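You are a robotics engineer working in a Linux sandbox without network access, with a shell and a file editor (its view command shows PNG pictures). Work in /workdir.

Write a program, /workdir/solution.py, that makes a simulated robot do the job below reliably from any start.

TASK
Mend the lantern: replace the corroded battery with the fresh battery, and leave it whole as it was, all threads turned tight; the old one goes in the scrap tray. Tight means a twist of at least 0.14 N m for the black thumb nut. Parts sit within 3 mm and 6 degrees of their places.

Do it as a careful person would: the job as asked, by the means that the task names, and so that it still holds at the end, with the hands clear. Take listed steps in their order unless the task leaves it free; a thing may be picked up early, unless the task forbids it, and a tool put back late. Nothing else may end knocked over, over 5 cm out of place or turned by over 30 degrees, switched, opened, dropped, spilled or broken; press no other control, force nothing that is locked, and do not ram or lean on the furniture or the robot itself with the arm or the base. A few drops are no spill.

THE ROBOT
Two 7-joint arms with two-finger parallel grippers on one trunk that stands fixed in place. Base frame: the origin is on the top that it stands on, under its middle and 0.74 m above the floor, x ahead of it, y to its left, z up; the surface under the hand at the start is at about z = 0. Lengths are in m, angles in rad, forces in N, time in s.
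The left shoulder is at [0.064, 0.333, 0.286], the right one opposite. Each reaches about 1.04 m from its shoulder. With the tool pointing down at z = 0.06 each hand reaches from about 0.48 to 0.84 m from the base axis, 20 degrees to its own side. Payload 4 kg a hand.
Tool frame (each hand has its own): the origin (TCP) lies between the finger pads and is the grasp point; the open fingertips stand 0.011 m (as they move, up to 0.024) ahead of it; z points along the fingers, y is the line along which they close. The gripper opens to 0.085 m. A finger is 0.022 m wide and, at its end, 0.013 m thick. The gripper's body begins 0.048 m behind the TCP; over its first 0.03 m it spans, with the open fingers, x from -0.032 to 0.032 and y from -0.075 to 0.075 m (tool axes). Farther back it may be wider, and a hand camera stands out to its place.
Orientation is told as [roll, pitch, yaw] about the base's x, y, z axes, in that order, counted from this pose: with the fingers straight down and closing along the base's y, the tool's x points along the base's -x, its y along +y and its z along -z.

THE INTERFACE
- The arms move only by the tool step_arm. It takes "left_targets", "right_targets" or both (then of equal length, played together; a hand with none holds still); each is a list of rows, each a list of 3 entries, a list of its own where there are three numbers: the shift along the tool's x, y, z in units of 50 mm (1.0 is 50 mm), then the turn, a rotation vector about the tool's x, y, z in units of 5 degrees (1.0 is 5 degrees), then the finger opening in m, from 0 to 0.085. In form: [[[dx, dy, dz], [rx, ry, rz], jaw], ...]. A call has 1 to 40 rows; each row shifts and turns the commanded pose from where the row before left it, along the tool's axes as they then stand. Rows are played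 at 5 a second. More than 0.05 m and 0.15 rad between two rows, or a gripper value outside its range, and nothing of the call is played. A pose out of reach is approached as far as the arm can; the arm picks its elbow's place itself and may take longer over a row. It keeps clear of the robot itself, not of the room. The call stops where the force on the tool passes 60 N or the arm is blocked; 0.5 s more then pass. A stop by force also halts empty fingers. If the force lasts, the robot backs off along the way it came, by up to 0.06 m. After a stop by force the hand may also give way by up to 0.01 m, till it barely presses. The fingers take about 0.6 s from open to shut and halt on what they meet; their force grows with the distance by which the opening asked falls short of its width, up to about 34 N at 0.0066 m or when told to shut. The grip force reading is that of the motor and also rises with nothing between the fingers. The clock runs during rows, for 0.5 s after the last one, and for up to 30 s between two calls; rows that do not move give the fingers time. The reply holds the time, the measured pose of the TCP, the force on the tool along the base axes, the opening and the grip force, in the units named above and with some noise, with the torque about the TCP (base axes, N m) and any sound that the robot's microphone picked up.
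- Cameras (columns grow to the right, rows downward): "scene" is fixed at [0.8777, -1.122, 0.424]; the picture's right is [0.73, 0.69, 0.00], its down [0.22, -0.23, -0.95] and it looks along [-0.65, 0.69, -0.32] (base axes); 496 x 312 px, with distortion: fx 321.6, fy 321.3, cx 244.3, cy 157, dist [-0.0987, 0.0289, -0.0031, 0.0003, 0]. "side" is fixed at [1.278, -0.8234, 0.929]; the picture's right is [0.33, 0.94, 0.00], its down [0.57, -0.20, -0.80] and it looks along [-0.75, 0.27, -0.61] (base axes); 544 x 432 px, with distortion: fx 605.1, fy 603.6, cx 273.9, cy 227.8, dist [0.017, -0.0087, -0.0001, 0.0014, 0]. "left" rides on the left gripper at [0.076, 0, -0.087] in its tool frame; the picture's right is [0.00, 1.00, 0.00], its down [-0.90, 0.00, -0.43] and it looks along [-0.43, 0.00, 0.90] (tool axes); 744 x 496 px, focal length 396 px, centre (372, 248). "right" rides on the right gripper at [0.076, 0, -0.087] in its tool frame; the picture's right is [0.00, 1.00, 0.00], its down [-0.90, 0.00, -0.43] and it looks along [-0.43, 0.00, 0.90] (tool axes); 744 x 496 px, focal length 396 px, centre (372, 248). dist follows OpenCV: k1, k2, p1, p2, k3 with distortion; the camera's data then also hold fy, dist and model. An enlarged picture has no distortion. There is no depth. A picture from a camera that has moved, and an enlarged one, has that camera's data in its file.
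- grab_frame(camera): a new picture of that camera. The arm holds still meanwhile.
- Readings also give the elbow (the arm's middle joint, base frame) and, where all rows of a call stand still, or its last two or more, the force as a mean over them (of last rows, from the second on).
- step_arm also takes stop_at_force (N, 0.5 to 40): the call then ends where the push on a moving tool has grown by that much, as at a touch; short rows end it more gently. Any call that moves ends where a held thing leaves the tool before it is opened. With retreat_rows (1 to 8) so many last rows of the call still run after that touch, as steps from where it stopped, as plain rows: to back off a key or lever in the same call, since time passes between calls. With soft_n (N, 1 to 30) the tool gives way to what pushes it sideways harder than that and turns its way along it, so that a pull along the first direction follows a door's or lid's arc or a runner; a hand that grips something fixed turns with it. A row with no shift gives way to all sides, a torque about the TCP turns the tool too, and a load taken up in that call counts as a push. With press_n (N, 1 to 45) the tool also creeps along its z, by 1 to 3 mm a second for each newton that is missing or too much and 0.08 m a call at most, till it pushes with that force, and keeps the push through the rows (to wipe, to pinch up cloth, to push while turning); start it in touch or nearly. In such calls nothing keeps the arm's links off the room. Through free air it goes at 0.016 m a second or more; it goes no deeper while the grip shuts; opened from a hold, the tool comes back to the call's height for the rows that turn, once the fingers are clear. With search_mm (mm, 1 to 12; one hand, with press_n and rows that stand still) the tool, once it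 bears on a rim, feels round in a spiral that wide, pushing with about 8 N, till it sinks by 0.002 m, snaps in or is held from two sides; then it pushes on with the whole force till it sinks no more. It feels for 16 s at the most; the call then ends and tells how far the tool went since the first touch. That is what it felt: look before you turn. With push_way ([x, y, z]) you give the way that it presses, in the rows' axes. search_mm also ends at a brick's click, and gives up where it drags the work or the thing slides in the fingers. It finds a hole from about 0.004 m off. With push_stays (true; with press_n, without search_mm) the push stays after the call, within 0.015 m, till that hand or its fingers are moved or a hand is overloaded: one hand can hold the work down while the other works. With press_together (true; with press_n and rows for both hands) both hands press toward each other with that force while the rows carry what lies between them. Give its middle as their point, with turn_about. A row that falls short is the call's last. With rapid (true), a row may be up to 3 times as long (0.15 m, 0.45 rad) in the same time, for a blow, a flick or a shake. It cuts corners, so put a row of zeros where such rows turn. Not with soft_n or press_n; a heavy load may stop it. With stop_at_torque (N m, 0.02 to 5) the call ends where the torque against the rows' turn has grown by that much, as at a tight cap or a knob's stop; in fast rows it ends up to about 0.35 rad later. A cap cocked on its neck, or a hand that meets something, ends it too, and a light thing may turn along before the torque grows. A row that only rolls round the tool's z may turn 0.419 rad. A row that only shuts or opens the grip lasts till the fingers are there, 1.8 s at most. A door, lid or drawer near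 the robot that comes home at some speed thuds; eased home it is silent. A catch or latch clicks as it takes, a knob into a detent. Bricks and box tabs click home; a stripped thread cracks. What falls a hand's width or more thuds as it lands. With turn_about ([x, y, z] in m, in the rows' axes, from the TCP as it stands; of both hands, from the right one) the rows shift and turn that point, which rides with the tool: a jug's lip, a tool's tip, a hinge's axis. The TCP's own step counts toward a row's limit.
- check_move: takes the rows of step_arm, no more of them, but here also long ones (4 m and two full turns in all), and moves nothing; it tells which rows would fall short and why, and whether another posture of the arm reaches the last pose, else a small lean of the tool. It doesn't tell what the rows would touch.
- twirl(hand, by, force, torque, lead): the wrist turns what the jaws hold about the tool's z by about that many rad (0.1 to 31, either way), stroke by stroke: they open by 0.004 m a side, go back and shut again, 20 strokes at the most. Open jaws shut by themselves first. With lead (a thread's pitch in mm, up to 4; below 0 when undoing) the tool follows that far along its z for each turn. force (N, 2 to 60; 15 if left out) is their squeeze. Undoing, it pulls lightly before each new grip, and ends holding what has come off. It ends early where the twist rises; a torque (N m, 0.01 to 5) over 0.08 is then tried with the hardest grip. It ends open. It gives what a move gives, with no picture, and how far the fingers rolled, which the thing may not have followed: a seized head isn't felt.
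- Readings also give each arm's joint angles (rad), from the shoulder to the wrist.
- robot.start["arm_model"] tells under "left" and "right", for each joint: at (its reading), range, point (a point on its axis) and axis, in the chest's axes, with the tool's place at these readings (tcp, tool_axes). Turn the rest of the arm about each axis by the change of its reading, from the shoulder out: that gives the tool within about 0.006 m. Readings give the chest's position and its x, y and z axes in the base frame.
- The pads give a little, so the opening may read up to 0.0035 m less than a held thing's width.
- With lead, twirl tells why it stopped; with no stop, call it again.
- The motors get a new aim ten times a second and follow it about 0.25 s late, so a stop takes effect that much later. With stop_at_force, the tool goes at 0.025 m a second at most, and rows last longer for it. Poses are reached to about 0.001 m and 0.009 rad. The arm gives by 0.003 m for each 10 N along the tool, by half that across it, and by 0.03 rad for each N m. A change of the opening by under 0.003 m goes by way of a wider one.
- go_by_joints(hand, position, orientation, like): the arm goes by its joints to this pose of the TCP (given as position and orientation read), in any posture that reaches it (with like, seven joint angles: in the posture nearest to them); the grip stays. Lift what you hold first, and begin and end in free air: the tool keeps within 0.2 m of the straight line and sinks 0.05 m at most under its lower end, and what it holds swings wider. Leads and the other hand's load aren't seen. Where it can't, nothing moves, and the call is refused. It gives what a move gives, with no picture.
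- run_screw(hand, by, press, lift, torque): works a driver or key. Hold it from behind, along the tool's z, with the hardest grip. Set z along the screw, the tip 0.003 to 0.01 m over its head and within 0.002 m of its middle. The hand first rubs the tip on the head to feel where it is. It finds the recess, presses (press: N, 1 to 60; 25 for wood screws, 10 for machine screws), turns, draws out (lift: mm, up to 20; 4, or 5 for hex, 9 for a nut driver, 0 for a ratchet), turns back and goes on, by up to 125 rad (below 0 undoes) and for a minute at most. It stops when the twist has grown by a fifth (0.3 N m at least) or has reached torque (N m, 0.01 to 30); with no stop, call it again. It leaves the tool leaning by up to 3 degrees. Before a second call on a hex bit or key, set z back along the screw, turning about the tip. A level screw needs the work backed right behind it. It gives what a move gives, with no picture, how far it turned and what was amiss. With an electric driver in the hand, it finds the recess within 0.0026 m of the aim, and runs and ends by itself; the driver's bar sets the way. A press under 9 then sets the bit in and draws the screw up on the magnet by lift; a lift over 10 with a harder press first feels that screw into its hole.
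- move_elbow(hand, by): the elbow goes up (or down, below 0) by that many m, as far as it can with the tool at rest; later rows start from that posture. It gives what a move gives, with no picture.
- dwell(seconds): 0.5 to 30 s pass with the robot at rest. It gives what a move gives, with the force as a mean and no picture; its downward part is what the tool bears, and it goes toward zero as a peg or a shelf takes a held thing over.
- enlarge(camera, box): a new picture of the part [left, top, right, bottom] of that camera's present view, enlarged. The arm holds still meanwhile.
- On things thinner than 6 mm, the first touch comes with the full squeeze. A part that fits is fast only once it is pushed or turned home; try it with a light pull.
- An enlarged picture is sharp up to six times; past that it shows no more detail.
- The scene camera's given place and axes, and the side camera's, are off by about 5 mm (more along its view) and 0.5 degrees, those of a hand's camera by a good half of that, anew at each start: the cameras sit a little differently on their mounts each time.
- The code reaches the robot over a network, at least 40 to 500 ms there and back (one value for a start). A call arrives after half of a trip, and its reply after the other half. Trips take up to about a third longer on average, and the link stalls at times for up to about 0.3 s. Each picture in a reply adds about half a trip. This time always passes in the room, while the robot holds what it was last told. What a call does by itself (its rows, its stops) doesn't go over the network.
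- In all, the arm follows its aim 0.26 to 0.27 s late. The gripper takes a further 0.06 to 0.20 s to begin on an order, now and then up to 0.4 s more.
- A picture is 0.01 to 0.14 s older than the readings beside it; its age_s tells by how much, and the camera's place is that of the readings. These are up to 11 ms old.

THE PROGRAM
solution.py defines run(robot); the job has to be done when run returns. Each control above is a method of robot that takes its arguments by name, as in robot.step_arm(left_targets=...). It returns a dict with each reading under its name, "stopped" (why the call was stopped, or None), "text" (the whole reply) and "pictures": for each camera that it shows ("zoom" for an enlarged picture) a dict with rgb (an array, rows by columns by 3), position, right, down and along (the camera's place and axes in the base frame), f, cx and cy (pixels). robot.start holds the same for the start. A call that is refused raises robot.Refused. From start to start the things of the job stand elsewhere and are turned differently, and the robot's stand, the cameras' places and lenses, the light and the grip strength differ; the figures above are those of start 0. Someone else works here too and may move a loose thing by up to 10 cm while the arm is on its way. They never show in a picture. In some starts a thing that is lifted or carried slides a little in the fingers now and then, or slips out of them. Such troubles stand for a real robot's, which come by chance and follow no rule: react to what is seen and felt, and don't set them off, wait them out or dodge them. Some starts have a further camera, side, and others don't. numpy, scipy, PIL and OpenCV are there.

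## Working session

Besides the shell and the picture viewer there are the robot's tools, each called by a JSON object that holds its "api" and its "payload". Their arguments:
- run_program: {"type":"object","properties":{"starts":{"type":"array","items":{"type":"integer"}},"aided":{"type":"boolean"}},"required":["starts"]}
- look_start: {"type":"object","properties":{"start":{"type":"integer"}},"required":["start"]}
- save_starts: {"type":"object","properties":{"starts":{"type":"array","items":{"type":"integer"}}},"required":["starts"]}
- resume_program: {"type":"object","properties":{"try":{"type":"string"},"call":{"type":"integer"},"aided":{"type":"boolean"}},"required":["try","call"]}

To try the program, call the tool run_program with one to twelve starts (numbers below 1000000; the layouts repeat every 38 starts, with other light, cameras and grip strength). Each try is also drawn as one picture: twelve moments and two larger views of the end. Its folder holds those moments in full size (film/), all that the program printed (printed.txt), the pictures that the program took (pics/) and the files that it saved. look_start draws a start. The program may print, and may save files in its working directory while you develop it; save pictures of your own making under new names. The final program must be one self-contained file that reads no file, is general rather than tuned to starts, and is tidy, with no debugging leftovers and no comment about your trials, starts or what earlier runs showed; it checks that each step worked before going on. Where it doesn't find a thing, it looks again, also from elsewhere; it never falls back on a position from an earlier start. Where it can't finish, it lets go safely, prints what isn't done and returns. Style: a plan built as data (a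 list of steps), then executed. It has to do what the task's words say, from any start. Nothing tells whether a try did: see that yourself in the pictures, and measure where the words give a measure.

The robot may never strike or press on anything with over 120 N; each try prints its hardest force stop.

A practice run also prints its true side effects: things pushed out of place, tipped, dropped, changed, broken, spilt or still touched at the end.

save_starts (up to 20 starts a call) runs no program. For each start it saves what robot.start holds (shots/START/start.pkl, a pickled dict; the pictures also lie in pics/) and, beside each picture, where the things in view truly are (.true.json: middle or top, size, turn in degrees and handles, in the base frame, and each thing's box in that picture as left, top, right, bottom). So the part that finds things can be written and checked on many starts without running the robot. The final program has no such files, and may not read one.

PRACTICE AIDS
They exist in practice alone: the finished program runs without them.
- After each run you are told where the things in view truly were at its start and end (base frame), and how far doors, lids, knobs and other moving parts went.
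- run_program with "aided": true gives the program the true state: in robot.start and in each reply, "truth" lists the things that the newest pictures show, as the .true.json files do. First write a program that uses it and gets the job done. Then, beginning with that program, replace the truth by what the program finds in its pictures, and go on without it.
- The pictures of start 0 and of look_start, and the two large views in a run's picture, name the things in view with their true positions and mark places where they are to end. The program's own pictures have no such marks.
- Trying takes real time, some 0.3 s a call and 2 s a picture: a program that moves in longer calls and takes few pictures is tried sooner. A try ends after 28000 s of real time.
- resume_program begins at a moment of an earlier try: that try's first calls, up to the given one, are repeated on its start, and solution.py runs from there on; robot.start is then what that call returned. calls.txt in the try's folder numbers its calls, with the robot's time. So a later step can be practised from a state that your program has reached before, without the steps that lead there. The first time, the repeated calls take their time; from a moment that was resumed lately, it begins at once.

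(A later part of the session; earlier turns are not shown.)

```bash
cd /workdir; cat src/a_geometry.py src/b_things.py src/f_planner.py
```

```text
"""Mend the lantern: swap its corroded battery for the fresh one and close it up tight again."""
import copy
import heapq
import itertools
import math
from functools import lru_cache

import cv2
import numpy as np
from scipy.sparse.csgraph import dijkstra
from scipy.spatial import KDTree
from scipy.spatial.transform import Rotation

PI = np.pi
UP = np.array([0.0, 0.0, 1.0])


# ---------------------------------------------------------------- frames and solids

def twist(six):
    """The frame for a shift and a rotation vector."""
    pose = np.eye(4)
    pose[:3, :3] = cv2.Rodrigues(np.array(six[3:], float))[0]
    pose[:3, 3] = six[:3]
    return pose


def untwist(pose):
    return np.r_[pose[:3, 3], Rotation.from_matrix(pose[:3, :3]).as_rotvec()]


def frame(xyz=(0, 0, 0), yaw=0.0, pitch=0.0, roll=0.0):
    return twist([*xyz, 0, 0, yaw]) @ twist([0, 0, 0, 0, pitch, 0]) @ twist([0, 0, 0, roll, 0, 0])


def inverse(pose):
    back = np.eye(4)
    back[:3, :3] = pose[:3, :3].T
    back[:3, 3] = -pose[:3, 3] @ pose[:3, :3]
    return back


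def carry(pose, points):
    return np.asarray(points, float) @ pose[:3, :3].T + pose[:3, 3]


def shifted(pose, by):
    moved = pose.copy()
    moved[:3, 3] += by
    return moved


def at_height(pose, z):
    return shifted(pose, UP * (z - pose[2, 3]))


def heading(pose):
    return np.arctan2(pose[1, 0], pose[0, 0])


def tilt(pose):
    return np.arccos(np.clip(pose[2, 2], -1, 1))


def wrap(angle):
    return (angle + PI) % (2 * PI) - PI


def apart(one, other):
    """Distance and angle between two frames."""
    gap = untwist(inverse(one) @ other)
    return np.linalg.norm(gap[:3]), np.linalg.norm(gap[3:])


def within(one, other, distance, angle):
    return np.less(apart(one, other), (distance, angle)).all()


def between(one, other, share):
    """The frame that lies this share of the way from one frame to the other."""
    return one @ twist(share * untwist(inverse(one) @ other))


def ramp(value, low, high):
    return np.clip((value - low) / (high - low), 0, 1)


class Block:
    """A box whose upright edges may be rounded, up to a cylinder.

    Its outline is looked for in pictures if it has a colour, drawn in by `taper` at the foot; a cylinder that lies
    on its side has the colour `flank`. A solid block stops hands, an opaque one hides things.
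    """

    def __init__(self, pose, size, corner=0.0, colour=None, flank=None, taper=0.0, solid=True, opaque=None):
        self.pose, self.half, self.corner = pose, np.array(size, float) / 2, corner
        self.colours, self.taper, self.solid = (colour, flank), taper, solid
        self.opaque, self.round = solid if opaque is None else opaque, corner >= self.half[:2].max()
        self.lying = self.round and abs(pose[2, 2]) < 0.8
        self.colour = flank if self.lying else colour
        self.bounds = pose[:3, 3] + np.outer((-1, 1), np.abs(pose[:3, :3]) @ self.half)

    def placed(self, pose):
        return Block(pose @ self.pose, 2 * self.half, self.corner, *self.colours, self.taper, self.solid, self.opaque)

    def local(self, points):
        return (points - self.pose[:3, 3]) @ self.pose[:3, :3]

    def ring(self, count):
        """Points spread evenly round the block at half its height, and the outward directions there (own axes)."""
        steps = np.linspace(0, PI / 2, 9)
        corners = [(self.half[:2] - self.corner) * signs + self.corner * np.array([np.cos(a), np.sin(a)])
                   for quarter, signs in enumerate([(1, 1), (-1, 1), (-1, -1), (1, -1)])
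                   for a in steps + quarter * PI / 2]
        corners = np.array(corners + corners[:1])
        sides = np.diff(corners, axis=0)
        lengths = np.linalg.norm(sides, axis=1)
        ends = np.cumsum(lengths)
        along = (np.arange(count) + 0.5) / count * ends[-1]
        side = np.searchsorted(ends, along)
        way = sides[side] / lengths[side, None]
        points = corners[side + 1] - way * (ends[side] - along)[:, None]
        return np.c_[points, np.zeros(count)], np.c_[way[:, 1], -way[:, 0], np.zeros(count)]

    def grid(self, spacing):
        """Points all through the block."""
        lines = [np.linspace(-h, h, int(2 * h / spacing) + 2) for h in self.half]
        points = np.stack(np.meshgrid(*lines), -1).reshape(-1, 3)
        if self.round:
            points[:, :2] /= np.maximum(np.hypot(*points.T[:2]) / self.corner, 1)[:, None]
        return carry(self.pose, points)

    def distance(self, points):
        out = np.abs(self.local(points)) - self.half
        x, y = out[..., 0] + self.corner, out[..., 1] + self.corner
        side = np.hypot(np.maximum(x, 0), np.maximum(y, 0)) + np.minimum(np.maximum(x, y), 0) - self.corner
        z = out[..., 2]
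        return np.hypot(np.maximum(side, 0), np.maximum(z, 0)) + np.minimum(np.maximum(side, z), 0)

    def entry(self, eye, points, grow=0.0):
        """How far along each way from the eye to a point this block is entered: 0 to 1, or infinity."""
        start = self.local(eye)
        way = self.local(points) - start
        way = np.where(np.abs(way) < 1e-9, 1e-9, way)
        half = np.maximum(self.half + grow, 1e-5)
        one, other = (-half - start) / way, (half - start) / way
        first, last = np.minimum(one, other).max(-1), np.maximum(one, other).min(-1)
        if self.round:
            a = (way[..., :2] ** 2).sum(-1)
            b = (way[..., :2] * start[..., :2]).sum(-1)
            square = b * b - a * ((start[..., :2] ** 2).sum(-1) - half[0] ** 2)
            root = np.sqrt(np.maximum(square, 0))
            first = np.maximum(first, (-b - root) / a)
            last = np.where(square > 0, np.minimum(last, (root - b) / a), -1.0)
        return np.where((first < last) & (last > 0) & (first < 1), np.maximum(first, 0), np.inf)


def box(length, width, low, high, x=0.0, y=0.0, **kind):
    return Block(frame((x, y, (low + high) / 2)), (length, width, high - low), **kind)


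def disc(diameter, low, high, x=0.0, y=0.0, **kind):
    return box(diameter, diameter, low, high, x, y, corner=diameter / 2, **kind)


def rod(start, end, radius):
    start, end = np.asarray(start, float), np.asarray(end, float)
    way = end - start
    pose = frame((start + end) / 2, np.arctan2(way[1], way[0]), np.arctan2(np.hypot(*way[:2]), way[2]))
    return Block(pose, (2 * radius, 2 * radius, np.linalg.norm(way)), corner=radius)


def open_box(length, width, height, wall, floor, corner, **look):
    """A box that is open at the top: its outline, floor and four walls."""
    return ([box(length, width, 0, height, corner=corner, solid=False, **look),
             box(length - corner, width - corner, 0, floor)]
            + [box(wall, width - corner, 0, height, x=side * (length - wall) / 2) for side in (-1, 1)]
            + [box(length - corner, wall, 0, height, y=side * (width - wall) / 2) for side in (-1, 1)])


def near(blocks, points, reach):
    """The numbers of the blocks that may come this near to the box round the points."""
    bounds = np.reshape([block.bounds for block in blocks], (-1, 2, 3))
    return np.flatnonzero(((bounds[:, 0] < points.max(0) + reach) & (bounds[:, 1] > points.min(0) - reach)).all(1))


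def hidden(blocks, eye, points, grow=0.0):
    covered = np.zeros(len(points), bool)
    for index in near(blocks, np.vstack([points, eye]), grow):
        if blocks[index].opaque:
            covered |= blocks[index].entry(eye, points, grow) < 1
    return covered


def gaps(blocks, balls):
    """The gap between each block and the nearest of these balls (x, y, z, radius); wide gaps count as 0.07 m."""
    found = np.full(len(blocks), 0.07)
    for group in (balls[balls[:, 3] > 0], balls[balls[:, 3] == 0]):
        for index in near(blocks, group[:, :3], 0.07 + group[:, 3].max()) if len(group) else ():
            if blocks[index].solid:
                found[index] = (blocks[index].distance(group[:, :3]) - group[:, 3]).min(initial=found[index])
    return found


def clearance(blocks, balls):
    return gaps(blocks, balls).min(initial=0.07)


def room_at(blocks, points):
    """How far each point is from the nearest solid block."""
    return np.min([block.distance(points) for block in blocks if block.solid], 0)


def as_balls(blocks):
    points = np.vstack([block.grid(0.02) for block in blocks if block.solid])
    return np.c_[points, np.zeros(len(points))]


def placed(blocks, pose):
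    return [block.placed(pose) for block in blocks]


def moved_balls(pose, balls):
    return np.c_[carry(pose, balls[:, :3]), balls[:, 3]]


# ---------------------------------------------------------------- the things of the job

STUD = 0.064
LANTERN = (open_box(0.1542, 0.0994, 0.068, 0.0035, 0.005, 0.01, colour="red", taper=0.004)
           + [disc(0.008, 0, 0.159, x=side * STUD) for side in (-1, 1)])
HOOD = ([box(0.156, 0.1, 0.009, 0.015, colour="red"), disc(0.066, 0, 0.009),
         box(0.057, 0.013, 0.035, 0.044, corner=0.002, colour="dark")]
        + [box(0.008, 0.013, 0.015, 0.035, x=side * 0.0245) for side in (-1, 1)])
DECK = [box(0.156, 0.1, 0.0005, 0.004, colour="light"), disc(0.068, 0.004, 0.01), disc(0.024, 0.004, 0.066)]
GLOBE = [disc(0.0525, 0, 0.07, colour="shade", taper=-0.003, solid=False),
         disc(0.058, 0, 0.07, flank="glass", opaque=False),
         disc(0.0525, 0.07, 0.07, colour="shade", solid=False), disc(0.0585, 0.07, 0.07, colour="glint", solid=False)]
NUT = [disc(0.0215, 0.006, 0.018, colour="dark", flank="dark"), disc(0.014, 0, 0.006, flank="dark"),
       disc(0.0052, 0.018, 0.018, colour="shade", solid=False)]
BAR = [box(0.086, 0.016, 0, 0.014, colour="yellow", taper=0.0005)]
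POLES = [box(0.0141, 0.0141, 0.048, 0.048, x=0.0411, y=y, colour=colour, solid=False)
         for y, colour in ((-0.0131, "red"), (0.0131, "blue"))]
FRESH = [box(0.1025, 0.0465, 0, 0.0467, corner=0.002, colour="dark")] + POLES
CORRODED = [box(0.1025, 0.0465, 0, 0.0467, corner=0.002, colour="any")] + POLES
TRAY_FLOOR = 0.004
TRAY = open_box(0.169, 0.129, 0.032, 0.003, TRAY_FLOOR, 0.01, colour="blue", taper=0.002)
EASEL = frame((0, 0, 0.044), roll=PI / 3)
LEAFLET = [box(0.107, 0.069, 0, 0, colour="red", solid=False).placed(EASEL),
           box(0.42, 0.3, -0.005, 0, x=-0.137, y=0.103, colour="paper", solid=False, opaque=True).placed(EASEL),
           box(0.435, 0.3, -0.005, 0, x=-0.137, y=0.103, opaque=False).placed(EASEL),
           box(0.42, 0.13, 0, 0.004, x=-0.137, y=0.106), box(0.34, 0.06, 0, 0.13, x=-0.137, y=0.11)]
TABLE = [box(1.4, 0.74, -0.001, 0, colour="light", solid=False)]
WALL = box(4, 0.2, -0.74, 1.5, y=0.47, opaque=False)


# ---------------------------------------------------------------- where the arms can go

MARGIN = 0.02
FLOOR = box(4, 4, -0.1, 0.06)
UNEXPLORED = box(4, 4, -0.1, 0.28)
BATTERY_ROOM = FRESH + [box(0.06, 0.13, 0.06, 0.3)]
SWEEP = 2.1
CREEP = 0.014
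# For a free place: its price, the room all round it, and the effort that it may take to get at it.
ROOMINESS = [(0.0, 0.035, 0.5), (0.15, 0.022, 0.8), (0.5, 0.013, 1.2), (1.0, 0.008, 3.0)]


def hover(tool, base):
    """The pose over a grip from which the hand, and what it holds, can move sideways."""
    return at_height(tool, max(tool[2, 3] + 0.1, 0.25 if base is not None and base.name == "lantern" else 0.15))


def alike(one, other):
    return within(one, other, 0.01, 0.1)


def cheapest_path(costs, free):
    """A cheap path from node 0 to node 1 along free edges, or None. As few edges as may be are tried."""
    ahead = 1.2 * dijkstra(costs.T, indices=1)
    queue, reached = [(0, 0, [0])], set()
    for _ in range(1500):
        while queue and queue[0][2][-1] in reached:
            heapq.heappop(queue)
        if not queue:
            break
        _, spent, path = heapq.heappop(queue)
        last = path[-1]
        if last and not free(path[-2], last):
            continue
        if last == 1:
            return path
        reached.add(last)
        for node in np.flatnonzero(np.isfinite(costs[last] + ahead)).tolist():
            heapq.heappush(queue, (spent + costs[last, node] + ahead[node], spent + costs[last, node], path + [node]))
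    return None


class Hazard:
    """The harm that it may do if a thing slips from the hand: 1 low over the bare table, more high up or over
    other things, and most beyond the table's edge. The risk of a way is the hazard summed along it.
    """

    REACH, CELL = 1.2, 0.025

    def __init__(self, scene, thing):
        self.spots = lattice(np.zeros(3), self.REACH, self.CELL)
        room = room_at(scene.solids(thing) + scene.stand, self.spots + 0.002 * UP) - thing.radius
        self.harm = 1 + 5 * ramp(room, 0.02, -0.03) + 20 * ramp(scene.inset(self.spots), 0.09, 0.0)

    def at(self, points):
        x, y = np.moveaxis(np.rint((points[..., :2] + self.REACH) / self.CELL).astype(int), -1, 0)
        return self.harm.reshape(math.isqrt(len(self.harm)), -1)[x, y] + 6 * ramp(points[..., 2], 0.12, 0.4)

    def swings(self, chain, points):
        """The risk of a swing round the shoulder between each two of these points."""
        polar, back = np.unique(np.c_[chain.bearing(points), chain.radius(points), points[:, 2]].round(3), axis=0,
                                return_inverse=True)
        track = chain.around(*np.moveaxis(np.linspace(polar[:, None], polar, 12), -1, 0))
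        risks = (np.linalg.norm(np.diff(track, axis=0), axis=-1) * self.at((track[1:] + track[:-1]) / 2)).sum(0)
        return risks[back][:, back]

    def spread(self, arm, start):
        """The spots on the table's plane that an arm reaches, and the least risk of a way from a point to each."""
        bearings, radii = arm.chain.bearing(self.spots), arm.chain.radius(self.spots)
        least, most = np.clip(arm.sector, -3, 3)
        inside = (0.19 < radii) & (radii < 0.74) & (least < bearings) & (bearings < most)
        tree, harm = KDTree(self.spots[inside]), self.harm[inside]
        steps = tree.sparse_distance_matrix(tree, 1.5 * self.CELL, output_type="coo_matrix")
        steps.data *= (harm[steps.row] + harm[steps.col]) / 2
        return tree.data, dijkstra(steps, indices=tree.query(start)[1])


class Planner:
    """Works out postures, routes, viewpoints, grips and free places. It moves nothing."""

    def __init__(self, scene):
        self.scene, self.worker, self.ground = scene, None, UNEXPLORED
        self.barred_poses, self.barred_swings, self.barred_places = [], [], []

    def unbar(self):
        self.barred_poses, self.barred_swings, self.barred_places = [], [], []

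    def obstacles(self, arm, *but, now=False):
        """What an arm must keep clear of, with the other arm at its home, or as it stands now."""
        scene, idle = self.scene, self.scene.other(arm)
        return (scene.solids(arm, *but) + scene.stand + [WALL.placed(scene.table)]
                + idle.solids(idle.joints if now else idle.home))

    def hand(self, arm):
        """A hand as it travels: with what it holds, or else half shut."""
        load = self.scene.load(arm)
< truncated lines 353-416 >
...ings):
                return False
            need = np.minimum(np.minimum(room[one], room[other]), margin) - 0.004
            shares = np.linspace(0, 1, int(15 * turns[one, other].max()) + 8)[1:-1]
            return all((gaps(blocks, arm.balls(joints[one] + share * (joints[other] - joints[one]), hand)) > need).all()
                       for share in np.r_[shares[2::4], shares[::4], shares[1::2]])

        near_by = turns[:, :, 0] < (7 if len(poses) < 20 else 0.6)
        near_by[0, 1] = True
        path = cheapest_path(np.where(near_by, costs, np.inf), free)
        if path is None:
            return None
        on_path = np.isin(np.arange(len(poses)), path)
        path = cheapest_path(np.where(np.outer(on_path, on_path), costs, np.inf), free)
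        return [(poses[node], joints[node]) for node in path[1:]]

    def allot(self, arm):
        """Sets how far an arm can swing round, and its home: as far from the other arm as the wall allows."""
        chain, blocks = arm.chain, self.scene.stand + [WALL.placed(self.scene.table)]
        postures = {bearing: chain.solve(chain.upright(chain.around(bearing, 0.21, 0.4)))
                    for bearing in np.arange(-3, 3.01, 0.1)}
        runs = [list(run) for free, run in itertools.groupby(postures, key=lambda bearing: clearance(
            blocks, arm.balls(postures[bearing], hand_balls(OPEN))) > MARGIN + 0.01) if free]
        if runs:
            run = min(runs, key=lambda run: np.abs(run - chain.bearing(arm.pose[:3, 3])).min())
            arm.sector = run[0] - 0.3, run[-1] + 0.3
            outward = np.sign(chain.shoulder[1]) * PI / 2
            bearing = min(run[1:-1] or run, key=lambda each: abs(each - outward))
            stretched = chain.solve(chain.upright(chain.around(bearing, 0.38, 0.4)))
            roomy = abs(bearing - outward) < 0.3 and clearance(blocks, arm.balls(stretched, hand_balls(OPEN))) > 0.06
            arm.home = stretched if roomy else postures[bearing]

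    # -- viewpoints

    def vantages(self, arm, poses, points, cost):
        """The poses that an arm can take, with the share of these points that each shows; the best first."""
        scene, idle = self.scene, self.scene.other(arm)
        cover = [block for block in scene.solids(arm) + scene.stand + idle.solids(idle.home) if block.opaque]
        view, load, shares = copy.copy(arm.view), scene.load(arm), []
        view.arms = []
        for pose in poses:
            view.given = pose @ LENS
            shares.append(view.shows(points, cover + [block.placed(pose) for block in load]).mean())
        blocks, hand = self.obstacles(arm) + [self.ground], self.hand(arm)
        offers = (offer for offer in sorted(zip(shares, poses), key=lambda offer: cost(offer[1]) - offer[0])
                  if self.effort(arm, offer[1:], hand, blocks, MARGIN) < 1.2)
        return (offer for offer in itertools.islice(offers, 8) if self.route(arm, offer[1]))

    def overlooks(self, arm, points, views):
        """Poses high over the table that show these points, away from where those views were taken."""
        chain = arm.chain
        poses = [chain.upright(chain.around(bearing, radius, 0.41), roll) for bearing in np.arange(-2.8, 2.9, 0.4)
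                 for radius in (0.25, 0.45) for roll in (-2, -1, 0, 1, 2)]
        poses = [pose for pose in poses if self.scene.on_table(pose[:3, 3], -0.15)
                 and all(np.linalg.norm((pose @ LENS)[:3, 3] - view.eye) > 0.05 for view in views)]
        return self.vantages(arm, poses, points, lambda pose: 0.02 * sum(apart(arm.pose, pose)))

    def viewpoints(self, arm, thing, eyes):
        """Poses for a close look at a thing, away from where the camera has been already."""
        block = main_block([block.placed(thing.pose) for block in self.scene.model(thing)])
        top = carry(block.pose, block.ring(24)[0] + block.half[2] * UP)
        middle = at_height(thing.pose, top[:, 2].max())[:3, 3]
        poses = [arm.chain.upright(spot + rise * UP, roll) for spot in lattice(middle, 0.14, 0.07)
                 for rise in (0.12, 0.2, 0.3) for roll in (-2.1, -1.4, -0.7, 0, 0.7, 1.4, 2.1)]
        poses = [pose for pose in poses if 0.26 < arm.chain.span(pose) < 0.69
                 and all(np.linalg.norm((pose @ LENS)[:3, 3] - eye) > 0.15 for eye in eyes)]

        def cost(pose):
            return 2 * np.linalg.norm((pose @ LENS)[:3, 3] - middle) + 0.04 * apart(arm.pose, pose)[1]

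        return self.vantages(arm, sorted(poses, key=cost)[:250], top, cost)

    # -- grips

    def access(self, arm, grip, thing, base, pose, spare=0.0):
        """The effort for an arm to take a thing from this pose on this base, or to put it there."""
        tool, hand = pose @ grip, hand_balls(thing.opening)
        if not SPANS[0] < arm.chain.span(tool) < SPANS[1] or carry(tool, hand[:, :3])[:, 2].min() < 0:
            return np.inf
        fitted = base is self.scene.lantern and tilt(pose) < 0.5
        blocks = self.obstacles(arm, *((thing, base) if fitted else (thing,)))
        poses = [tool, between(tool, hover(tool, base), 0.5)]
        if thing.blocks is NUT and fitted:
            poses += [arm.chain.upright(tool[:3, 3], roll) for roll in np.linspace(-SWEEP, SWEEP, 5)]
        effort = self.effort(arm, poses, hand, blocks, 0.001 + spare)
        if effort < np.inf:
            effort = max(effort, self.effort(arm, [hover(tool, base)], hand, blocks, 0.003 + spare))
        return effort

    def priced(self, holds):
        """These grips for either arm, each with a price: the working arm and an upright hand are cheapest."""
        return [(0.4 * (arm is not self.worker) + 4 * (1 + grip[2, 2]), arm, grip)
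                for arm in self.scene.arms for grip in holds]

    def holds(self, thing, base):
        """The arms and grips that may serve for a thing on this base, each with a price."""
        if thing.lying:
            return self.priced(thing.turners + thing.carriers)
        if base is self.scene.lantern:
            pitch = np.arcsin(thing.pose[2, 0]) if thing.base is base and thing.blocks in (FRESH, CORRODED) else 0
            if abs(pitch) > 0.03:
                # Between the studs there is no room for a hand that leans with a battery that lies askew.
                upright = frame((0, 0, 0.03), pitch=pitch) @ frame((0, 0, -0.03))
                return [(0.0, self.worker, upright @ grip) for grip in thing.grips]
            return [(0.0, self.worker, grip) for grip in thing.grips]
        return self.priced(thing.grips + thing.spare_grips)

    def options(self, thing, base, poses, holds=None):
        """The ways to get at a thing in one of these poses, as (cost, arm, grip, pose); the cheapest first."""
        ways = [(price + self.access(arm, grip, thing, base, pose), arm, grip, pose)
                for price, arm, grip in (self.holds(thing, base) if holds is None else holds) for pose in poses]
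        return sorted((way for way in ways if way[0] < np.inf), key=lambda way: way[0])

    def first_grip(self, thing, takers):
        """The arm and grip to take a thing with: one of the takers, else one that can hand it on; or None."""
        ways = self.options(thing, thing.base, [thing.pose])
        direct = [way for way in ways if any(way[1] is taker and way[2] is hold for _, taker, hold in takers)]
        for _, arm, grip, _ in (direct if takers else ways)[:4]:
            if self.route(arm, hover(thing.pose @ grip, thing.base)):
                return arm, grip
        for _, arm, grip, _ in ways[:8] if takers else ():
            if (self.route(arm, hover(thing.pose @ grip, thing.base))
                    and self.parking(thing, arm, grip, takers) is not None):
                return arm, grip
        return None

    def slide(self, thing):
        """An arm, a way to press on a thing that no hand gets round, and the nearest pose where one does; or None."""
        scene, start = self.scene, thing.pose
        foot, blocks = as_balls(thing.blocks), scene.solids(thing) + scene.stand
        least = np.minimum(gaps(blocks, moved_balls(start, foot)) - 0.001, 0.01)
        ways = self.options(thing, None, [start], self.priced(thing.presses))
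        shifts = sorted(lattice(np.zeros(3), 0.15, 0.025), key=np.linalg.norm)
        for limit, shift in itertools.product((0.8, 2.5), shifts if ways else ()):
            path = [shifted(start, share * shift) for share in np.linspace(0.2, 1, 5)]
            if (all((gaps(blocks, moved_balls(pose, foot)) > least).all() for pose in path)
                    and scene.on_table(carry(path[-1], foot[:, :3]), 0.01).all()
                    and all(any(way[0] < limit for way in self.options(thing, None, [pose])) for pose in path[:2:-1])):
                for _, arm, press, _ in ways:
                    if (all(self.access(arm, press, thing, None, pose) < 3 for pose in path)
                            and self.route(arm, hover(start @ press, None))):
                        return arm, press, path[-1]
        return None

    # -- places

    def places(self, thing, spots, costs, yaws):
        """Poses at these spots in which a thing stands free on the table, with the effort that each is worth.

        Cheap and roomy ones come first.
        """
        scene = self.scene
        foot, blocks = as_balls(scene.model(thing)), scene.solids(thing) + scene.stand + self.barred_places
        wanted = [block.placed(each.pose) for each, room in ((scene.lantern, LANTERN), (scene.fresh, BATTERY_ROOM))
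                  if each is not thing and each.base is None for block in room]
        room = room_at(blocks, spots + 0.01 * UP) - thing.radius
        choices = [(costs[index] + price, index, spare, limit) for price, spare, limit in ROOMINESS
                   for index in np.flatnonzero(scene.on_table(spots, 0.03) & (room > spare))]
        for _, index, spare, limit in sorted(choices):
            for yaw in yaws(spots[index]):
                pose = frame(spots[index], yaw)
                balls = moved_balls(pose, foot)
                if (scene.on_table(balls[:, :3], max(spare, 0.02)).all() and clearance(blocks, balls) > spare
                        and clearance(wanted, balls) > 1.6 * spare):
                    yield pose, limit

    def parking(self, thing, arm, grip, takers):
        """A free place where an arm with this grip can set a thing down, and one of the takers can get at it."""
        scene, chain, lie = self.scene, arm.chain, thing.lies[0] if thing.lying and grip[2, 2] > -0.3 else UPRIGHT
        spots, risks = Hazard(scene, thing).spread(arm, thing.pose[:3, 3] * (1, 1, 0))

        def strain(each):
            return np.abs(each.chain.radius(spots) - 0.44)

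        def yaws(spot):
            return chain.bearing(spot) - heading(lie @ grip) + np.array([0, 0.8, -0.8, 1.6, -1.6, 2.2, -2.2])

        strains = np.maximum(strain(arm), np.min([strain(taker) for _, taker, _ in takers], 0))
        spots, risks, strains = (each[strains < 0.3] for each in (spots, risks, strains))
        post = chain.bearing(np.zeros(3))
        past_post = (chain.bearing(spots) < post) != (chain.bearing(thing.pose[:3, 3]) < post)
        hemmed_in = ramp(room_at(scene.stand + scene.solids(thing), spots + 0.14 * UP), 0.2, 0.08)
        costs = 0.4 * risks + 6 * strains ** 2 + 0.3 * past_post + 0.2 * hemmed_in
        fitting = (pose @ lie for pose, limit in itertools.islice(self.places(thing, spots, costs, yaws), 4000)
                   if self.access(arm, grip, thing, None, pose @ lie) < limit
                   and any(self.access(taker, hold, thing, None, pose @ lie) < limit for _, taker, hold in takers))
        return next((pose for pose in itertools.islice(fitting, 12)
                     if not thing.held or self.route(arm, hover(pose @ grip, None))), None)

    def haul(self, goal, ways):
        """Of these ways to take the lantern, an arm and grip that carry it to a pose, and three stops; or None."""
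        lantern, start = self.scene.lantern, self.scene.lantern.pose
        holds = [(arm, grip) for _, arm, grip, _ in ways if self.access(arm, grip, lantern, None, goal) < 3]
        leg, aside = apart(start, goal)[0] / 2, np.cross(UP, (goal - start)[:3, 3])
        for lift, bend, (arm, grip) in itertools.product((0.012, 0.06, 0.08), (0, 0.15, -0.15), holds):
            hand = np.vstack([hand_balls(0.02), moved_balls(inverse(grip), as_balls(self.scene.model(lantern)))])
            blocks, middle = self.obstacles(arm, lantern), shifted(between(start, goal, 0.5), bend * aside)
            stops = [shifted(pose, lift * UP) for pose in (start, middle, goal)]
            if all(self.effort(arm, [between(end, stops[1], share) @ grip for end in stops[::2]], hand, blocks,
                               0.003 + min(0.1 * share * leg, 0.007)) < 4
                   for share in np.linspace(1, 0, int(leg / 0.02) + 3)):
                return arm, grip, stops
        return None

    def workable(self, arm, pose, limit):
        """Whether an arm gets at every part if the lantern stands there, either way round, and creeps a little."""
        lantern = self.scene.lantern
        return all(any(self.access(arm, grip, part, lantern, pose @ frame(yaw=turn) @ part.seat, CREEP) < limit
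                       for grip in part.grips) for part in self.scene.riders(lantern) for turn in BOTH_WAYS)

    def workplace(self):
        """The arm that is to do the work, and where the lantern is to go for it (None if it can stay)."""
        lantern, choices = self.scene.lantern, []
        middle, ways = lantern.pose[:3, 3], self.options(lantern, None, [lantern.pose])[:8]
        prices = {limit: price for price, _, limit in ROOMINESS}
        for arm in sorted(self.scene.arms, key=lambda each: abs(each.chain.radius(middle) - 0.35)):
            relays = 0.15 * sum(not 0.24 < arm.chain.radius(thing.pose[:3, 3]) < 0.66
                                for thing in (self.scene.tray, self.scene.fresh))
            choices += [(relays + prices[limit], arm, None) for limit in prices
                        if self.workable(arm, lantern.pose, limit)][:1]
            spots = np.array([spot for spot in lattice(middle, 0.5, 0.02) if 0.26 < arm.chain.radius(spot) < 0.58])
            for pose, limit in self.places(lantern, spots, np.linalg.norm(spots - middle, axis=1),
                                           lambda _: heading(lantern.pose) + np.array([0, 0.4, -0.4, 0.8, -0.8])):
                cost = relays + 0.1 + apart(lantern.pose, pose)[0] + prices[limit]
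                if cost > min([choice[0] for choice in choices] + [2]):
                    break
                if self.workable(arm, pose, limit) and self.haul(pose, ways):
                    choices.append((cost, arm, pose))
                    break
        if not choices:
            raise Trouble("no place was found where an arm gets at the whole lantern")
        return min(choices, key=lambda choice: choice[0])[1:]
```

```bash
cd /workdir; cat src/g_job.py
```

```text
# ---------------------------------------------------------------- the job

NUDGES = [(0, 0), (-0.0015, 0), (0.0015, 0)]
PITCH = 0.0008
NUT_HELD, NUT_LOOSE = 0.018, 0.032
TIGHT = 0.22


class Job:
    """The steps of the plan, and the skills that they are made of. A step that raises Trouble can be done again."""

    def __init__(self, robot):
        self.robot, self.scene = robot, Scene(robot)
        self.planner = Planner(self.scene)
        self.lantern, self.tray, self.things = self.scene.lantern, self.scene.tray, self.scene.things
        self.overviews, self.lost, self.origin = [], [], None

    # -- moving about

    def move(self, arm, goal):
        if within(arm.pose, goal, 0.02, 0.2):
            return arm.go(goal)
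        if arm.jaw > SLIM and not self.scene.riders(arm):
            arm.grip(SLIM)
        for _ in range(5):
            route = self.planner.route(arm, goal, now=True)
            if route is None:
                break
            try:
                for pose, joints in route:
                    arm.swing(joints)
                return
            except self.robot.Refused:
                self.planner.barred_swings.append((arm.pose, pose))
        self.planner.barred_poses.append((arm, goal))
        raise Trouble("the arm found no way")

    def stow(self, arm):
        home = arm.chain.forward(arm.home)[0]
        if apart(arm.pose, home)[0] > 0.02:
            self.move(arm, home)

    def travel(self, arm, goal):
        self.stow(self.scene.other(arm))
        self.move(arm, goal)

    # -- looking

    def find_table(self):
        scene = self.scene
        self.overviews = [scene.view(arm) for arm in scene.arms]
        self.overviews += [View(self.robot.grab_frame(camera=name)["pictures"][name], scene.robot_blocks())
                           for name in self.robot.start["pictures"] if name not in ("left", "right")]
        scene.find_table(self.overviews)
        for arm in scene.arms:
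            self.planner.allot(arm)

    def scan(self):
        """Takes pictures from above that together show the table as far as the arms reach."""
        scene, views = self.scene, []
        cells = lattice(np.zeros(3), 1, 0.05)
        cells = cells[[min(arm.chain.radius(cell) for arm in scene.arms) < 0.7 for cell in cells]]
        unseen = np.ones(len(cells), bool)
        while len(views) < 7:
            wanted = cells[unseen & scene.on_table(cells, 0.02)]
            offers = [(share * len(wanted) - 8 * (arm is not self.planner.worker), share * len(wanted), arm, pose)
                      for arm in scene.arms if len(wanted)
                      for share, pose in itertools.islice(self.planner.overlooks(arm, wanted, self.overviews), 1)]
            _, gain, arm, pose = max(offers, key=lambda offer: offer[0], default=(0, 0, None, None))
            if gain < 12:
                break
            self.travel(arm, pose)
            views.append(scene.view(arm))
            self.overviews.append(views[-1])
            unseen &= ~(views[-1].shows(cells, scene.solids()) & (np.linalg.norm(cells - views[-1].eye, axis=1) < 0.75))
        return views

    def find(self, *names):
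        """Searches the whole table for things."""
        views, missing = self.scan(), []
        if self.planner.ground is UNEXPLORED:
            self.scene.find_table(self.overviews)
        for thing in (self.things[name] for name in names):
            matches = [self.scene.search(thing, [view], np.zeros(3), 1) for view in views]
            best = max(filter(None, matches), key=lambda match: match.worth, default=None)
            if best is None:
                missing.append(thing.name)
            else:
                thing.rest(None, best.pose)
        if missing:
            raise Trouble(f"the {missing[0]} is not to be seen")

    def survey(self):
        self.find(*(name for name in ("tray", "lantern", "leaflet", "fresh battery") if not self.things[name].known))
        self.planner.ground = FLOOR

    def close_views(self, thing, count, arm=None):
        """Takes pictures of a thing from near by, each from another side, and hands out those taken so far."""
        arms, views = [arm] if arm else sorted(self.scene.arms, key=lambda each: (
            each is not self.planner.worker, each.chain.radius(thing.pose[:3, 3]))), []
        for _ in range(count):
            offers = ((each, pose) for each in arms for share, pose in itertools.islice(
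                self.planner.viewpoints(each, thing, [view.eye for view in views]), 1) if share > 0.3)
            arm, pose = next(offers, (None, None))
            if arm is None:
                return
            self.travel(arm, pose)
            views.append(self.scene.view(arm))
            yield views

    def look_at(self, thing, arm=None):
        """Looks at a thing closely, from as many sides as it takes, and then all over the table."""
        if not any(self.scene.sight(thing, views[-1:]).good for views in self.close_views(thing, 3, arm)):
            self.find(thing.bearers[-1].name)
            if thing.base is not None:
                self.lost.append(thing)
            raise Trouble(f"the {thing.name} was not where it had been")

    def trace(self, thing):
        return any(len(views) > 1 and self.scene.trace(thing, views[-2:]) for views in self.close_views(thing, 4))

    def hunt(self, thing):
        """Looks for a thing that has fallen: near by from two sides at a time, and else all over the table."""
        near_by = self.trace(thing)
        if not near_by:
            self.find(thing.name)
        if thing.lying or not near_by:
            self.trace(thing)
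        if thing.blocks is GLOBE and thing.lying and thing.dropped_at is not None:
            # Its ends look alike, but it fell over with its top away from where it came down.
            if carry(inverse(thing.pose), thing.dropped_at)[2] > 0.035:
                thing.rest(thing.base, thing.pose @ frame((0, 0, 0.07), pitch=PI))

    def calibrate(self, arm, thing):
        """Fits the mount of a hand's camera to pictures of a thing from all sides; tells whether they agree."""
        model, views, arm.mount = self.scene.model(thing), [], None
        middle, top = thing.pose[:3, 3], as_balls(model)[:, 2].max()
        for roll, rise in ((-2.1, 0.08), (-0.7, 0.16), (0.7, 0.08), (2.1, 0.16)):
            poses = [arm.chain.upright(spot + (top + rise) * UP, roll) for spot in lattice(middle, 0.09, 0.03)]
            for share, pose in itertools.islice(self.planner.vantages(
                    arm, poses, middle[None] + top * UP, lambda pose: np.linalg.norm(pose[:2, 3] - middle[:2])), 1):
                if share:
                    self.travel(arm, pose)
                    views.append(self.scene.view(arm))
        if len(views) > 1:
            match = Match(model, thing.pose, views, self.scene.solids(thing), reaches=(24, 14, 8, 4, 3, 3))
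            if match.share > 0.7:
                thing.rest(thing.base, match.pose)
                arm.mount = match.mount
        return arm.mount is not None

    def find_contacts(self):
        """Finds out which way round the battery and its bar lie in the open lantern."""
        bar, old, fresh = (self.things[name] for name in ("bar", "corroded battery", "fresh battery"))
        self.look_at(self.lantern, self.planner.worker)
        view = self.planner.worker.view
        fits = [Match(BAR, self.lantern.pose @ frame(yaw=turn) @ bar.seat, [view], []) for turn in BOTH_WAYS]
        if fits[0].good == fits[1].good:
            raise Trouble("the bar is not to be seen")
        for thing in (bar, old, fresh):
            thing.seat = frame(yaw=PI * fits[1].good) @ thing.seat
        bar.place, old.place = bar.seat, old.seat

    # -- taking and putting

    def expect(self, thing, pose, play):
        if not within(pose, thing.pose, play, 0.15):
            raise Trouble(f"the {thing.name} has moved")

    def hover_over(self, thing, arm, grip):
        """Brings a hand over a thing, and makes sure that it is still there."""
        planned = thing.pose
        self.travel(arm, hover(planned @ grip, thing.base))
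        if not self.scene.sight(thing, [self.scene.view(arm)]).good:
            self.look_at(thing)
            self.expect(thing, planned, 0.012)
            self.travel(arm, hover(planned @ grip, thing.base))
        self.expect(thing, planned, 0.012)

    def reach_for(self, thing, arm, grip):
        """Brings the open fingers down round a thing, square to the line between them, and watches it on the way."""
        self.hover_over(thing, arm, grip)
        arm.grip(thing.opening)
        tool = thing.pose @ grip
        depth = as_balls(placed(self.scene.model(thing), thing.pose))[:, 2].max() - tool[2, 3] + 0.04
        way = (UP - tool[2, 1] * tool[:3, 1]) / np.sqrt(1 - tool[2, 1] ** 2)
        for height, play, aim in ((depth, 0.012, 0.001), (0, 0.004, 0.0007)):
            planned, goal = thing.pose, shifted(thing.pose @ grip, height * way)
            arm.line(goal, 0.005, stop_at_force=3)
            gone = self.scene.sight(thing, [self.scene.view(arm)]).absent and height > 0
            self.expect(thing, planned, play)
            if gone or apart(arm.pose, goal)[0] > 0.004:
                if thing.base is None:
                    self.planner.barred_poses.append((arm, thing.pose @ grip))
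                raise Trouble(f"the fingers do not get round the {thing.name}")
            arm.settle(shifted(thing.pose @ grip, height * way), aim)

    def check_grip(self, thing, arm):
        if not arm.holds(thing.width):
            raise Trouble(f"the {thing.name} is not between the fingers")

    def take(self, thing, arm, grip, lift=None):
        for target in (thing.bearers[-1], self.tray, self.lantern):
            if arm.mount is None and not target.round:
                self.calibrate(arm, target)
        base, upright_nut = thing.base, thing.blocks is NUT and not thing.lying
        threaded = upright_nut and base is self.lantern and np.hypot(*(thing.place - thing.seat)[:2, 3]) < 0.006
        if threaded:
            grip = inverse(thing.pose) @ arm.chain.upright((thing.pose @ grip)[:3, 3], -SWEEP)
        self.reach_for(thing, arm, grip)
        arm.grip(thing.width - 0.009)
        self.check_grip(thing, arm)
        if threaded:
            self.unscrew(thing, arm)
        turn = heading(inverse(thing.pose) @ arm.pose @ DOWN) if upright_nut else 0
        thing.rest(arm, thing.pose @ frame(yaw=turn))
        thing.place[1, 3] = 0
        thing.gripped, start = thing.place, arm.pose
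        if base is self.lantern:
            stuck = arm.line(shifted(start, thing.mouth * UP), 0.005, stop_at_force=thing.weight + 3)
            self.check_grip(thing, arm)
            if stuck:
                arm.touch(arm.pose[2, 3] - start[2, 3], force=thing.weight + 6)
                self.release(thing, base)
                self.lost.append(thing)
                raise Trouble(f"the {thing.name} sticks")
        arm.go(hover(start, base) if lift is None else shifted(start, lift * UP), step=0.01)
        self.check_grip(thing, arm)
        self.scene.sight_held(thing)

    def slide(self, thing):
        """Presses on a thing with the shut fingers and slides it to where a hand gets round it, if there is a way."""
        way = self.planner.slide(thing)
        if way is None:
            return
        arm, press, goal = way
        self.hover_over(thing, arm, press)
        arm.grip(0)
        arm.go(shifted(thing.pose @ press, 0.01 * UP), step=0.005, stop_at_force=3)
        if not arm.touch(0.02):
            raise Trouble(f"the {thing.name} is not under the fingers")
        force, before = 8 + 2 * thing.weight, arm.pose
        arm.press(0.01, force)
        arm.line(shifted(arm.pose, goal[:3, 3] - thing.pose[:3, 3]), 0.004, press_n=force, push_way=arm.downward)
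        thing.rest(None, shifted(thing.pose, (arm.pose - before)[:3, 3] * (1, 1, 0)))
        arm.play(arm.relax() + arm.rise(0.02))
        self.lift_clear(arm)
        self.look_at(thing)

    def pick_up(self, thing, takers):
        way = self.planner.first_grip(thing, takers)
        for remedy in (self.look_at, self.slide) if thing.base is None else (self.look_at,):
            if way is None:
                remedy(thing)
                way = self.planner.first_grip(thing, takers)
        if way is None:
            self.planner.unbar()
            raise Trouble(f"no hand gets at the {thing.name}")
        self.take(thing, *way)

    def set_down(self, thing, goal):
        """Lowers the held thing by feel till it stands; it may hang lower in the fingers than it seems."""
        arm = thing.base
        above = shifted(goal, min(thing.pose[2, 3] - goal[2, 3], 0.03) * UP)
        arm.go(above @ inverse(thing.place), step=0.005, stop_at_force=3)
        met = arm.touch(thing.pose[2, 3] - goal[2, 3] + 0.01)
        self.check_grip(thing, arm)
        if not met or thing.pose[2, 3] > goal[2, 3] + 0.022:
            raise Trouble(f"the {thing.name} does not come to stand")

    def insert(self, thing):
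        """Lets the held part sink into its seat; feels round for the way in where it catches."""
        arm, goal, slack = thing.base, self.lantern.pose @ thing.seat, min(thing.mouth / 5, 0.006)
        arm.go(shifted(goal, (thing.mouth + 0.005) * UP) @ inverse(thing.place), step=0.005, stop_at_force=3)
        self.scene.sight_held(thing)
        for nudge in NUDGES:
            self.scene.confirm(self.lantern, arm.view)
            arm.settle(goal @ frame((*nudge, thing.mouth)) @ inverse(thing.place))
            arm.press(thing.mouth + 0.003)
            for feel in (False, True):
                if feel:
                    arm.feel_round()
                    arm.press(thing.pose[2, 3] - goal[2, 3] + 0.003)
                self.check_grip(thing, arm)
                if thing.pose[2, 3] - goal[2, 3] > slack:
                    self.scene.sight_held(thing)
                if abs(thing.pose[2, 3] - goal[2, 3]) < slack and arm.force[2] > 1.5 - thing.weight:
                    return
        raise Trouble(f"the {thing.name} does not go down to its place")

    def release(self, thing, base):
        arm, pose = thing.base, thing.pose
        arm.grip(thing.opening)
        (thing.rest if thing.lying else thing.stand)(base, pose)
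        arm.go(shifted(arm.pose, 0.04 * UP), step=0.005, stop_at_force=6)
        arm.go(hover(shifted(arm.pose, -0.04 * UP), base), step=0.01)

    def put(self, thing, base, place):
        """Puts the held thing on the table or in another thing, at a pose given in the frame of that."""
        arm, goal = thing.base, place if base is None else base.pose @ place
        self.travel(arm, hover(goal @ inverse(thing.place), base))
        self.check_grip(thing, arm)
        self.scene.sight_held(thing)
        if base is not None:
            self.scene.confirm(base, arm.view)
        if base is not self.lantern:
            self.set_down(thing, goal)
        elif thing.blocks is NUT:
            self.screw_on(thing, arm)
        else:
            self.insert(thing)
        self.release(thing, base)

    def set_aside(self, thing, takers):
        arm, grip = thing.base, inverse(thing.gripped)
        tipped = apart(thing.place, thing.gripped)[1] > 0.2
        place = self.planner.parking(thing, arm, inverse(thing.place) if tipped else grip, takers or [(0, arm, grip)])
        if place is None:
            raise Trouble(f"there is no free place for the {thing.name}")
        self.planner.barred_places.append(disc(0.08, 0, 0.05, *place[:2, 3]))
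        self.put(thing, None, place)
        self.planner.barred_places.pop()

    def stand_up(self, thing):
        """Stands up a round thing that lies on its side; it may first have to be laid in a better place."""
        turners = self.planner.priced(thing.turners)
        for _ in range(3):
            if not thing.held:
                self.pick_up(thing, turners)
            self.set_aside(thing, turners)
            self.look_at(thing)
            if not thing.lying:
                return
        raise Trouble(f"the {thing.name} does not stay upright")

    def bring(self, thing, base, places):
        """Brings a thing to one of these places in a base, by way of the table if no one grip serves both ends."""
        planner = self.planner
        self.look_at(base, planner.worker if base is self.lantern else None)
        for _ in range(4):
            goals = [base.pose @ place for place in places]
            ends = planner.options(thing, base, goals)
            takers = [(0, arm, grip) for _, arm, grip, _ in ends]
            if not thing.held:
                self.pick_up(thing, takers)
            arm, grip = thing.base, inverse(thing.place)
            if thing.blocks is NUT:
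                goals = [frame(goals[0][:3, 3], heading(arm.chain.upright(goals[0][:3, 3], SWEEP) @ thing.place))]
            suited = arm is planner.worker and any(within(grip, hold, 0.005, 0.1) for hold in thing.grips)
            holds = [grip] + [hold for hold in thing.grips if within(grip, hold, 0.003, 0.025)]
            ways = planner.options(thing, base, goals, [(0, arm, hold) for hold in holds])
            if ways and (suited or base is not self.lantern):
                return self.put(thing, base, inverse(base.pose) @ ways[0][3])
            if suited:
                planner.barred_poses += [(arm, goal @ grip) for goal in goals]
            self.set_aside(thing, takers)
        planner.unbar()
        raise Trouble(f"no grip takes the {thing.name} to the {base.name}")

    def haul(self, goal):
        """Carries the closed lantern by its handle, low over the table."""
        lantern = self.lantern
        way = self.planner.haul(goal, self.planner.options(lantern, None, [lantern.pose]))
        if way is None:
            raise Trouble("there is no way to carry the lantern")
        arm, grip, stops = way
        self.take(lantern, arm, grip, stops[0][2, 3])
        for stop in stops[1:]:
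            arm.go(stop @ inverse(lantern.place), step=0.008, stop_at_force=8)
            self.check_grip(lantern, arm)
        self.set_down(lantern, goal)
        self.release(lantern, None)
        self.look_at(lantern)
        self.expect(lantern, goal, 0.015)

    # -- threads

    def on_thread(self, arm):
        """Pulls lightly on the nut in the fingers; tells whether the thread holds it."""
        start = arm.pose[2, 3]
        for _ in range(8):
            arm.play(arm.rise(0.0012 + GIVE * max(arm.force[2], 0)) + arm.still(3))
            if arm.force[2] < -2.5:
                return True
            if arm.pose[2, 3] > start + 0.0025:
                return False
        raise Trouble("the hand does not rise")

    def unscrew(self, nut, arm):
        """Turns the gripped nut, stroke by stroke, till a light pull lifts it."""
        offset, start = inverse(arm.pose) @ nut.pose, arm.pose
        for stroke in range(25):
            self.check_grip(nut, arm)
            if not self.on_thread(arm):
                nut.rest(nut.base, shifted(arm.pose, (0, 0, -offset[2, 3])) @ DOWN)
                return arm.grip(nut.width - 0.009)
            if stroke:
                self.regrip(arm, shifted(start, min(stroke * PITCH * SWEEP / PI, 0.005) * UP), -SWEEP)
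            else:
                arm.play(arm.still(4), press_n=8)
                arm.play(arm.roll(0.8, 0.1), press_n=8)
            arm.play(arm.still() + arm.relax() + arm.roll(SWEEP - arm.rolled) + arm.still(2), stop_at_torque=0.18)
        raise Trouble("the nut does not come off")

    def regrip(self, arm, pose, roll):
        """Opens the fingers a little, goes to the place of that pose and rolls back. The next row shuts them."""
        arm.jaw = NUT_LOOSE
        shift = (inverse(arm.pose) @ pose)[:3, 3]
        arm.play(arm.still() + arm.relax() + [arm.row(shift)] + arm.roll(roll - arm.rolled))
        arm.jaw = NUT_HELD

    def screw_on(self, nut, arm):
        """Starts the held nut on its stud and runs it down till it meets the hood."""
        arm.go(at_height(arm.pose, nut.seat[2, 3] + nut.mouth + 0.005 + nut.place[2, 3]), step=0.005, stop_at_force=3)
        self.scene.sight_held(nut)
        planned = self.lantern.pose
        self.scene.sight(self.lantern, [arm.view])
        self.expect(self.lantern, planned, 0.008)
        seat = (self.lantern.pose @ nut.seat)[:3, 3]
        arm.settle(frame(seat + nut.mouth * UP, heading(nut.pose)) @ inverse(nut.place))
        arm.press(nut.mouth + 0.003, 4)
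        landed = nut.pose[2, 3]
        if landed > seat[2] + 0.0055:
            arm.feel_round()
        self.check_grip(nut, arm)
        if nut.pose[2, 3] < landed - 0.004:
            raise Trouble("the nut went down beside its stud")
        arm.play(arm.roll(-2 * SWEEP), press_n=4)
        if not self.on_thread(arm):
            raise Trouble("the nut did not take the thread")
        nut.rest(self.lantern, self.lantern.pose @ nut.seat)
        self.run_down(nut, arm, 0.0045)
        nut.rest(arm, nut.pose)

    def run_down(self, nut, arm, gap):
        """Turns a nut that has about this far to go, stroke by stroke, till the twist rises."""
        lowest = at_height(arm.pose, (nut.pose @ nut.grips[0])[2, 3])
        for stroke in range(20):
            self.regrip(arm, shifted(lowest, max(gap - stroke * PITCH * SWEEP / PI, 0) * UP), SWEEP)
            stopped = arm.play(arm.still() + arm.roll(-2 * SWEEP), stop_at_torque=0.12)
            self.check_grip(nut, arm)
            if stopped:
                return
        raise Trouble("the nut does not come down on the hood")

    def tighten(self, name):
        """Turns a nut to the torque, and takes a new grip to feel that it stays there."""
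        nut, arm = self.things[name], self.planner.worker
        grip = inverse(nut.pose) @ arm.chain.upright(nut.pose[:3, 3] + 0.0295 * UP, 1.0)
        self.reach_for(nut, arm, grip)
        for _ in range(6):
            arm.grip(0)
            self.check_grip(nut, arm)
            arm.play(arm.still(2), press_n=10)
            before = arm.pose
            stopped = arm.play(arm.roll(-0.9, 0.03), press_n=10, stop_at_torque=TIGHT)
            arm.grip(nut.opening)
            if stopped and apart(before, arm.pose)[1] < 0.06:
                return arm.go(hover(arm.pose, self.lantern), step=0.01)
            if not stopped:
                self.run_down(nut, arm, 0.002)
                self.regrip(arm, at_height(arm.pose, (nut.pose @ grip)[2, 3]), 1.0)
        raise Trouble("the nut does not get tight")

    # -- steps

    def make_room(self):
        """Chooses the working arm, and carries the lantern to where that gets at all of it."""
        self.look_at(self.lantern)
        if self.origin is None:
            self.origin = self.lantern.pose
        self.planner.worker, goal = self.planner.workplace()
        if goal is not None:
            self.haul(goal)

    def true_up(self):
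        if not self.calibrate(self.planner.worker, self.lantern):
            self.make_room()
            raise Trouble("the pictures of the lantern do not agree")

    def take_off(self, name):
        part = self.things[name]
        if not part.held and (part.pose[2, 3] > 0.003 or tilt(part.pose) > 0.2):
            self.pick_up(part, [])
        if part.held:
            self.set_aside(part, [])

    def scrap(self, name):
        thing = self.things[name]

        def scrapped():
            return thing.base is self.tray and (np.abs(thing.place[:3, 3]) < (0.05, 0.035, 0.012)).all()

        if not scrapped():
            self.bring(thing, self.tray, [frame((0, 0, TRAY_FLOOR), yaw) for yaw in np.arange(12) * PI / 6])
        self.look_at(thing)
        if not scrapped():
            raise Trouble(f"the {name} is not well in the tray")

    def put_in(self, name):
        part = self.things[name]
        if not part.seated:
            self.bring(part, self.lantern, [part.seat])
        if self.scene.sight(part, [self.scene.view(self.planner.worker)]).absent or not part.seated:
            self.lost.append(part)
            raise Trouble(f"the {name} is not seen in its place")

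    def return_lantern(self):
        """Carries the lantern back to where it stood, or as near to that as a hand gets."""
        self.look_at(self.lantern)
        here = self.lantern.pose
        ways = self.planner.options(self.lantern, None, [here])
        for goal in (between(self.origin, here, share) for share in np.linspace(0, 1, 9)):
            if within(here, goal, 0.015, 0.15):
                return
            if self.planner.haul(goal, ways):
                return self.haul(goal)

    def clear_hands(self):
        for arm in self.scene.arms:
            self.stow(arm)

    # -- after trouble

    def note_loss(self, thing):
        """Takes a thing that has left the fingers to lie as high as it can, till it has been seen again."""
        x, y, z = thing.dropped_at = thing.pose[:3, 3]
        for base, top in ((self.lantern, 0.181), (self.tray, 0.032), (None, 0.0)):
            if base is None or base is not thing and np.hypot(*(base.pose[:2, 3] - (x, y))) < 0.13:
                thing.rest(None, frame((x, y, min(z, top)), heading(thing.pose)))
                return self.lost.append(thing)

    def lift_clear(self, arm):
        """Takes a hand straight up, with what it holds. The lantern, and a part that sticks, are let go."""
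        for thing in self.scene.riders(arm):
            if not arm.holds(thing.width):
                self.note_loss(thing)
        load = self.scene.riders(arm)
        if not load and arm.jaw < arm.width - 0.002:
            arm.grip(min(arm.width + 0.008, OPEN))
        if self.lantern in load:
            arm.touch(self.lantern.pose[2, 3] + 0.01)
            return self.release(self.lantern, None)
        over_lantern = self.lantern.known and np.hypot(*(arm.pose - self.lantern.pose)[:2, 3]) < 0.17
        height = 0.25 if over_lantern else 0.15
        if arm.pose[2, 3] < height - 0.005:
            stuck = arm.line(at_height(arm.pose, height), 0.005, stop_at_force=5 + sum(thing.weight for thing in load))
            if stuck and load:
                arm.grip(load[0].opening)
                self.note_loss(load[0])
                self.lift_clear(arm)

    def recover(self):
        """Lifts the hands clear, finds what has been lost, and stands up what has fallen over."""
        for arm in self.scene.arms:
            self.lift_clear(arm)
        while self.lost:
            self.hunt(self.lost[-1])
            self.lost.pop()
        for thing in self.things.values():
            if thing.lying:
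                self.stand_up(thing)

    def let_go(self):
        """Ends the work unfinished: sets down what a hand holds, and takes the hands away."""
        self.lost.clear()
        for arm in self.scene.arms:
            self.lift_clear(arm)
            for thing in self.scene.riders(arm):
                self.set_aside(thing, [])
        self.clear_hands()


PLAN = [
    ("find the table", Job.find_table),
    ("find the things on it", Job.survey),
    ("make room to work on the lantern", Job.make_room),
    ("true up the hand's camera", Job.true_up),
    ("take off the first nut", Job.take_off, "first nut"),
    ("take off the second nut", Job.take_off, "second nut"),
    ("take off the hood", Job.take_off, "hood"),
    ("take off the globe", Job.take_off, "globe"),
    ("take off the deck", Job.take_off, "deck"),
    ("see which way the battery lies", Job.find_contacts),
    ("take out the bar", Job.take_off, "bar"),
    ("scrap the corroded battery", Job.scrap, "corroded battery"),
    ("put in the fresh battery", Job.put_in, "fresh battery"),
    ("put back the bar", Job.put_in, "bar"),
    ("put back the deck", Job.put_in, "deck"),
    ("put back the globe", Job.put_in, "globe"),
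    ("put back the hood", Job.put_in, "hood"),
    ("screw on the second nut", Job.put_in, "second nut"),
    ("screw on the first nut", Job.put_in, "first nut"),
    ("tighten the first nut", Job.tighten, "first nut"),
    ("tighten the second nut", Job.tighten, "second nut"),
    ("return the lantern to its place", Job.return_lantern),
    ("take the hands away", Job.clear_hands),
]


def attempt(job, words, step, *arguments):
    """Does a step, and again after trouble; tells whether it worked."""
    job.planner.unbar()
    for repeat in range(8):
        try:
            if repeat:
                job.recover()
            step(job, *arguments)
            return True
        except (Trouble, job.robot.Refused) as trouble:
            print(f"To {words}: {trouble}.")
    return False


def run(robot):
    job = Job(robot)
    for index, step in enumerate(PLAN):
        if not attempt(job, *step):
            attempt(job, "let go", Job.let_go)
            print("Not done: " + "; ".join(words for words, *_ in PLAN[index:]) + ".")
            return
    print("The lantern is mended.")
```

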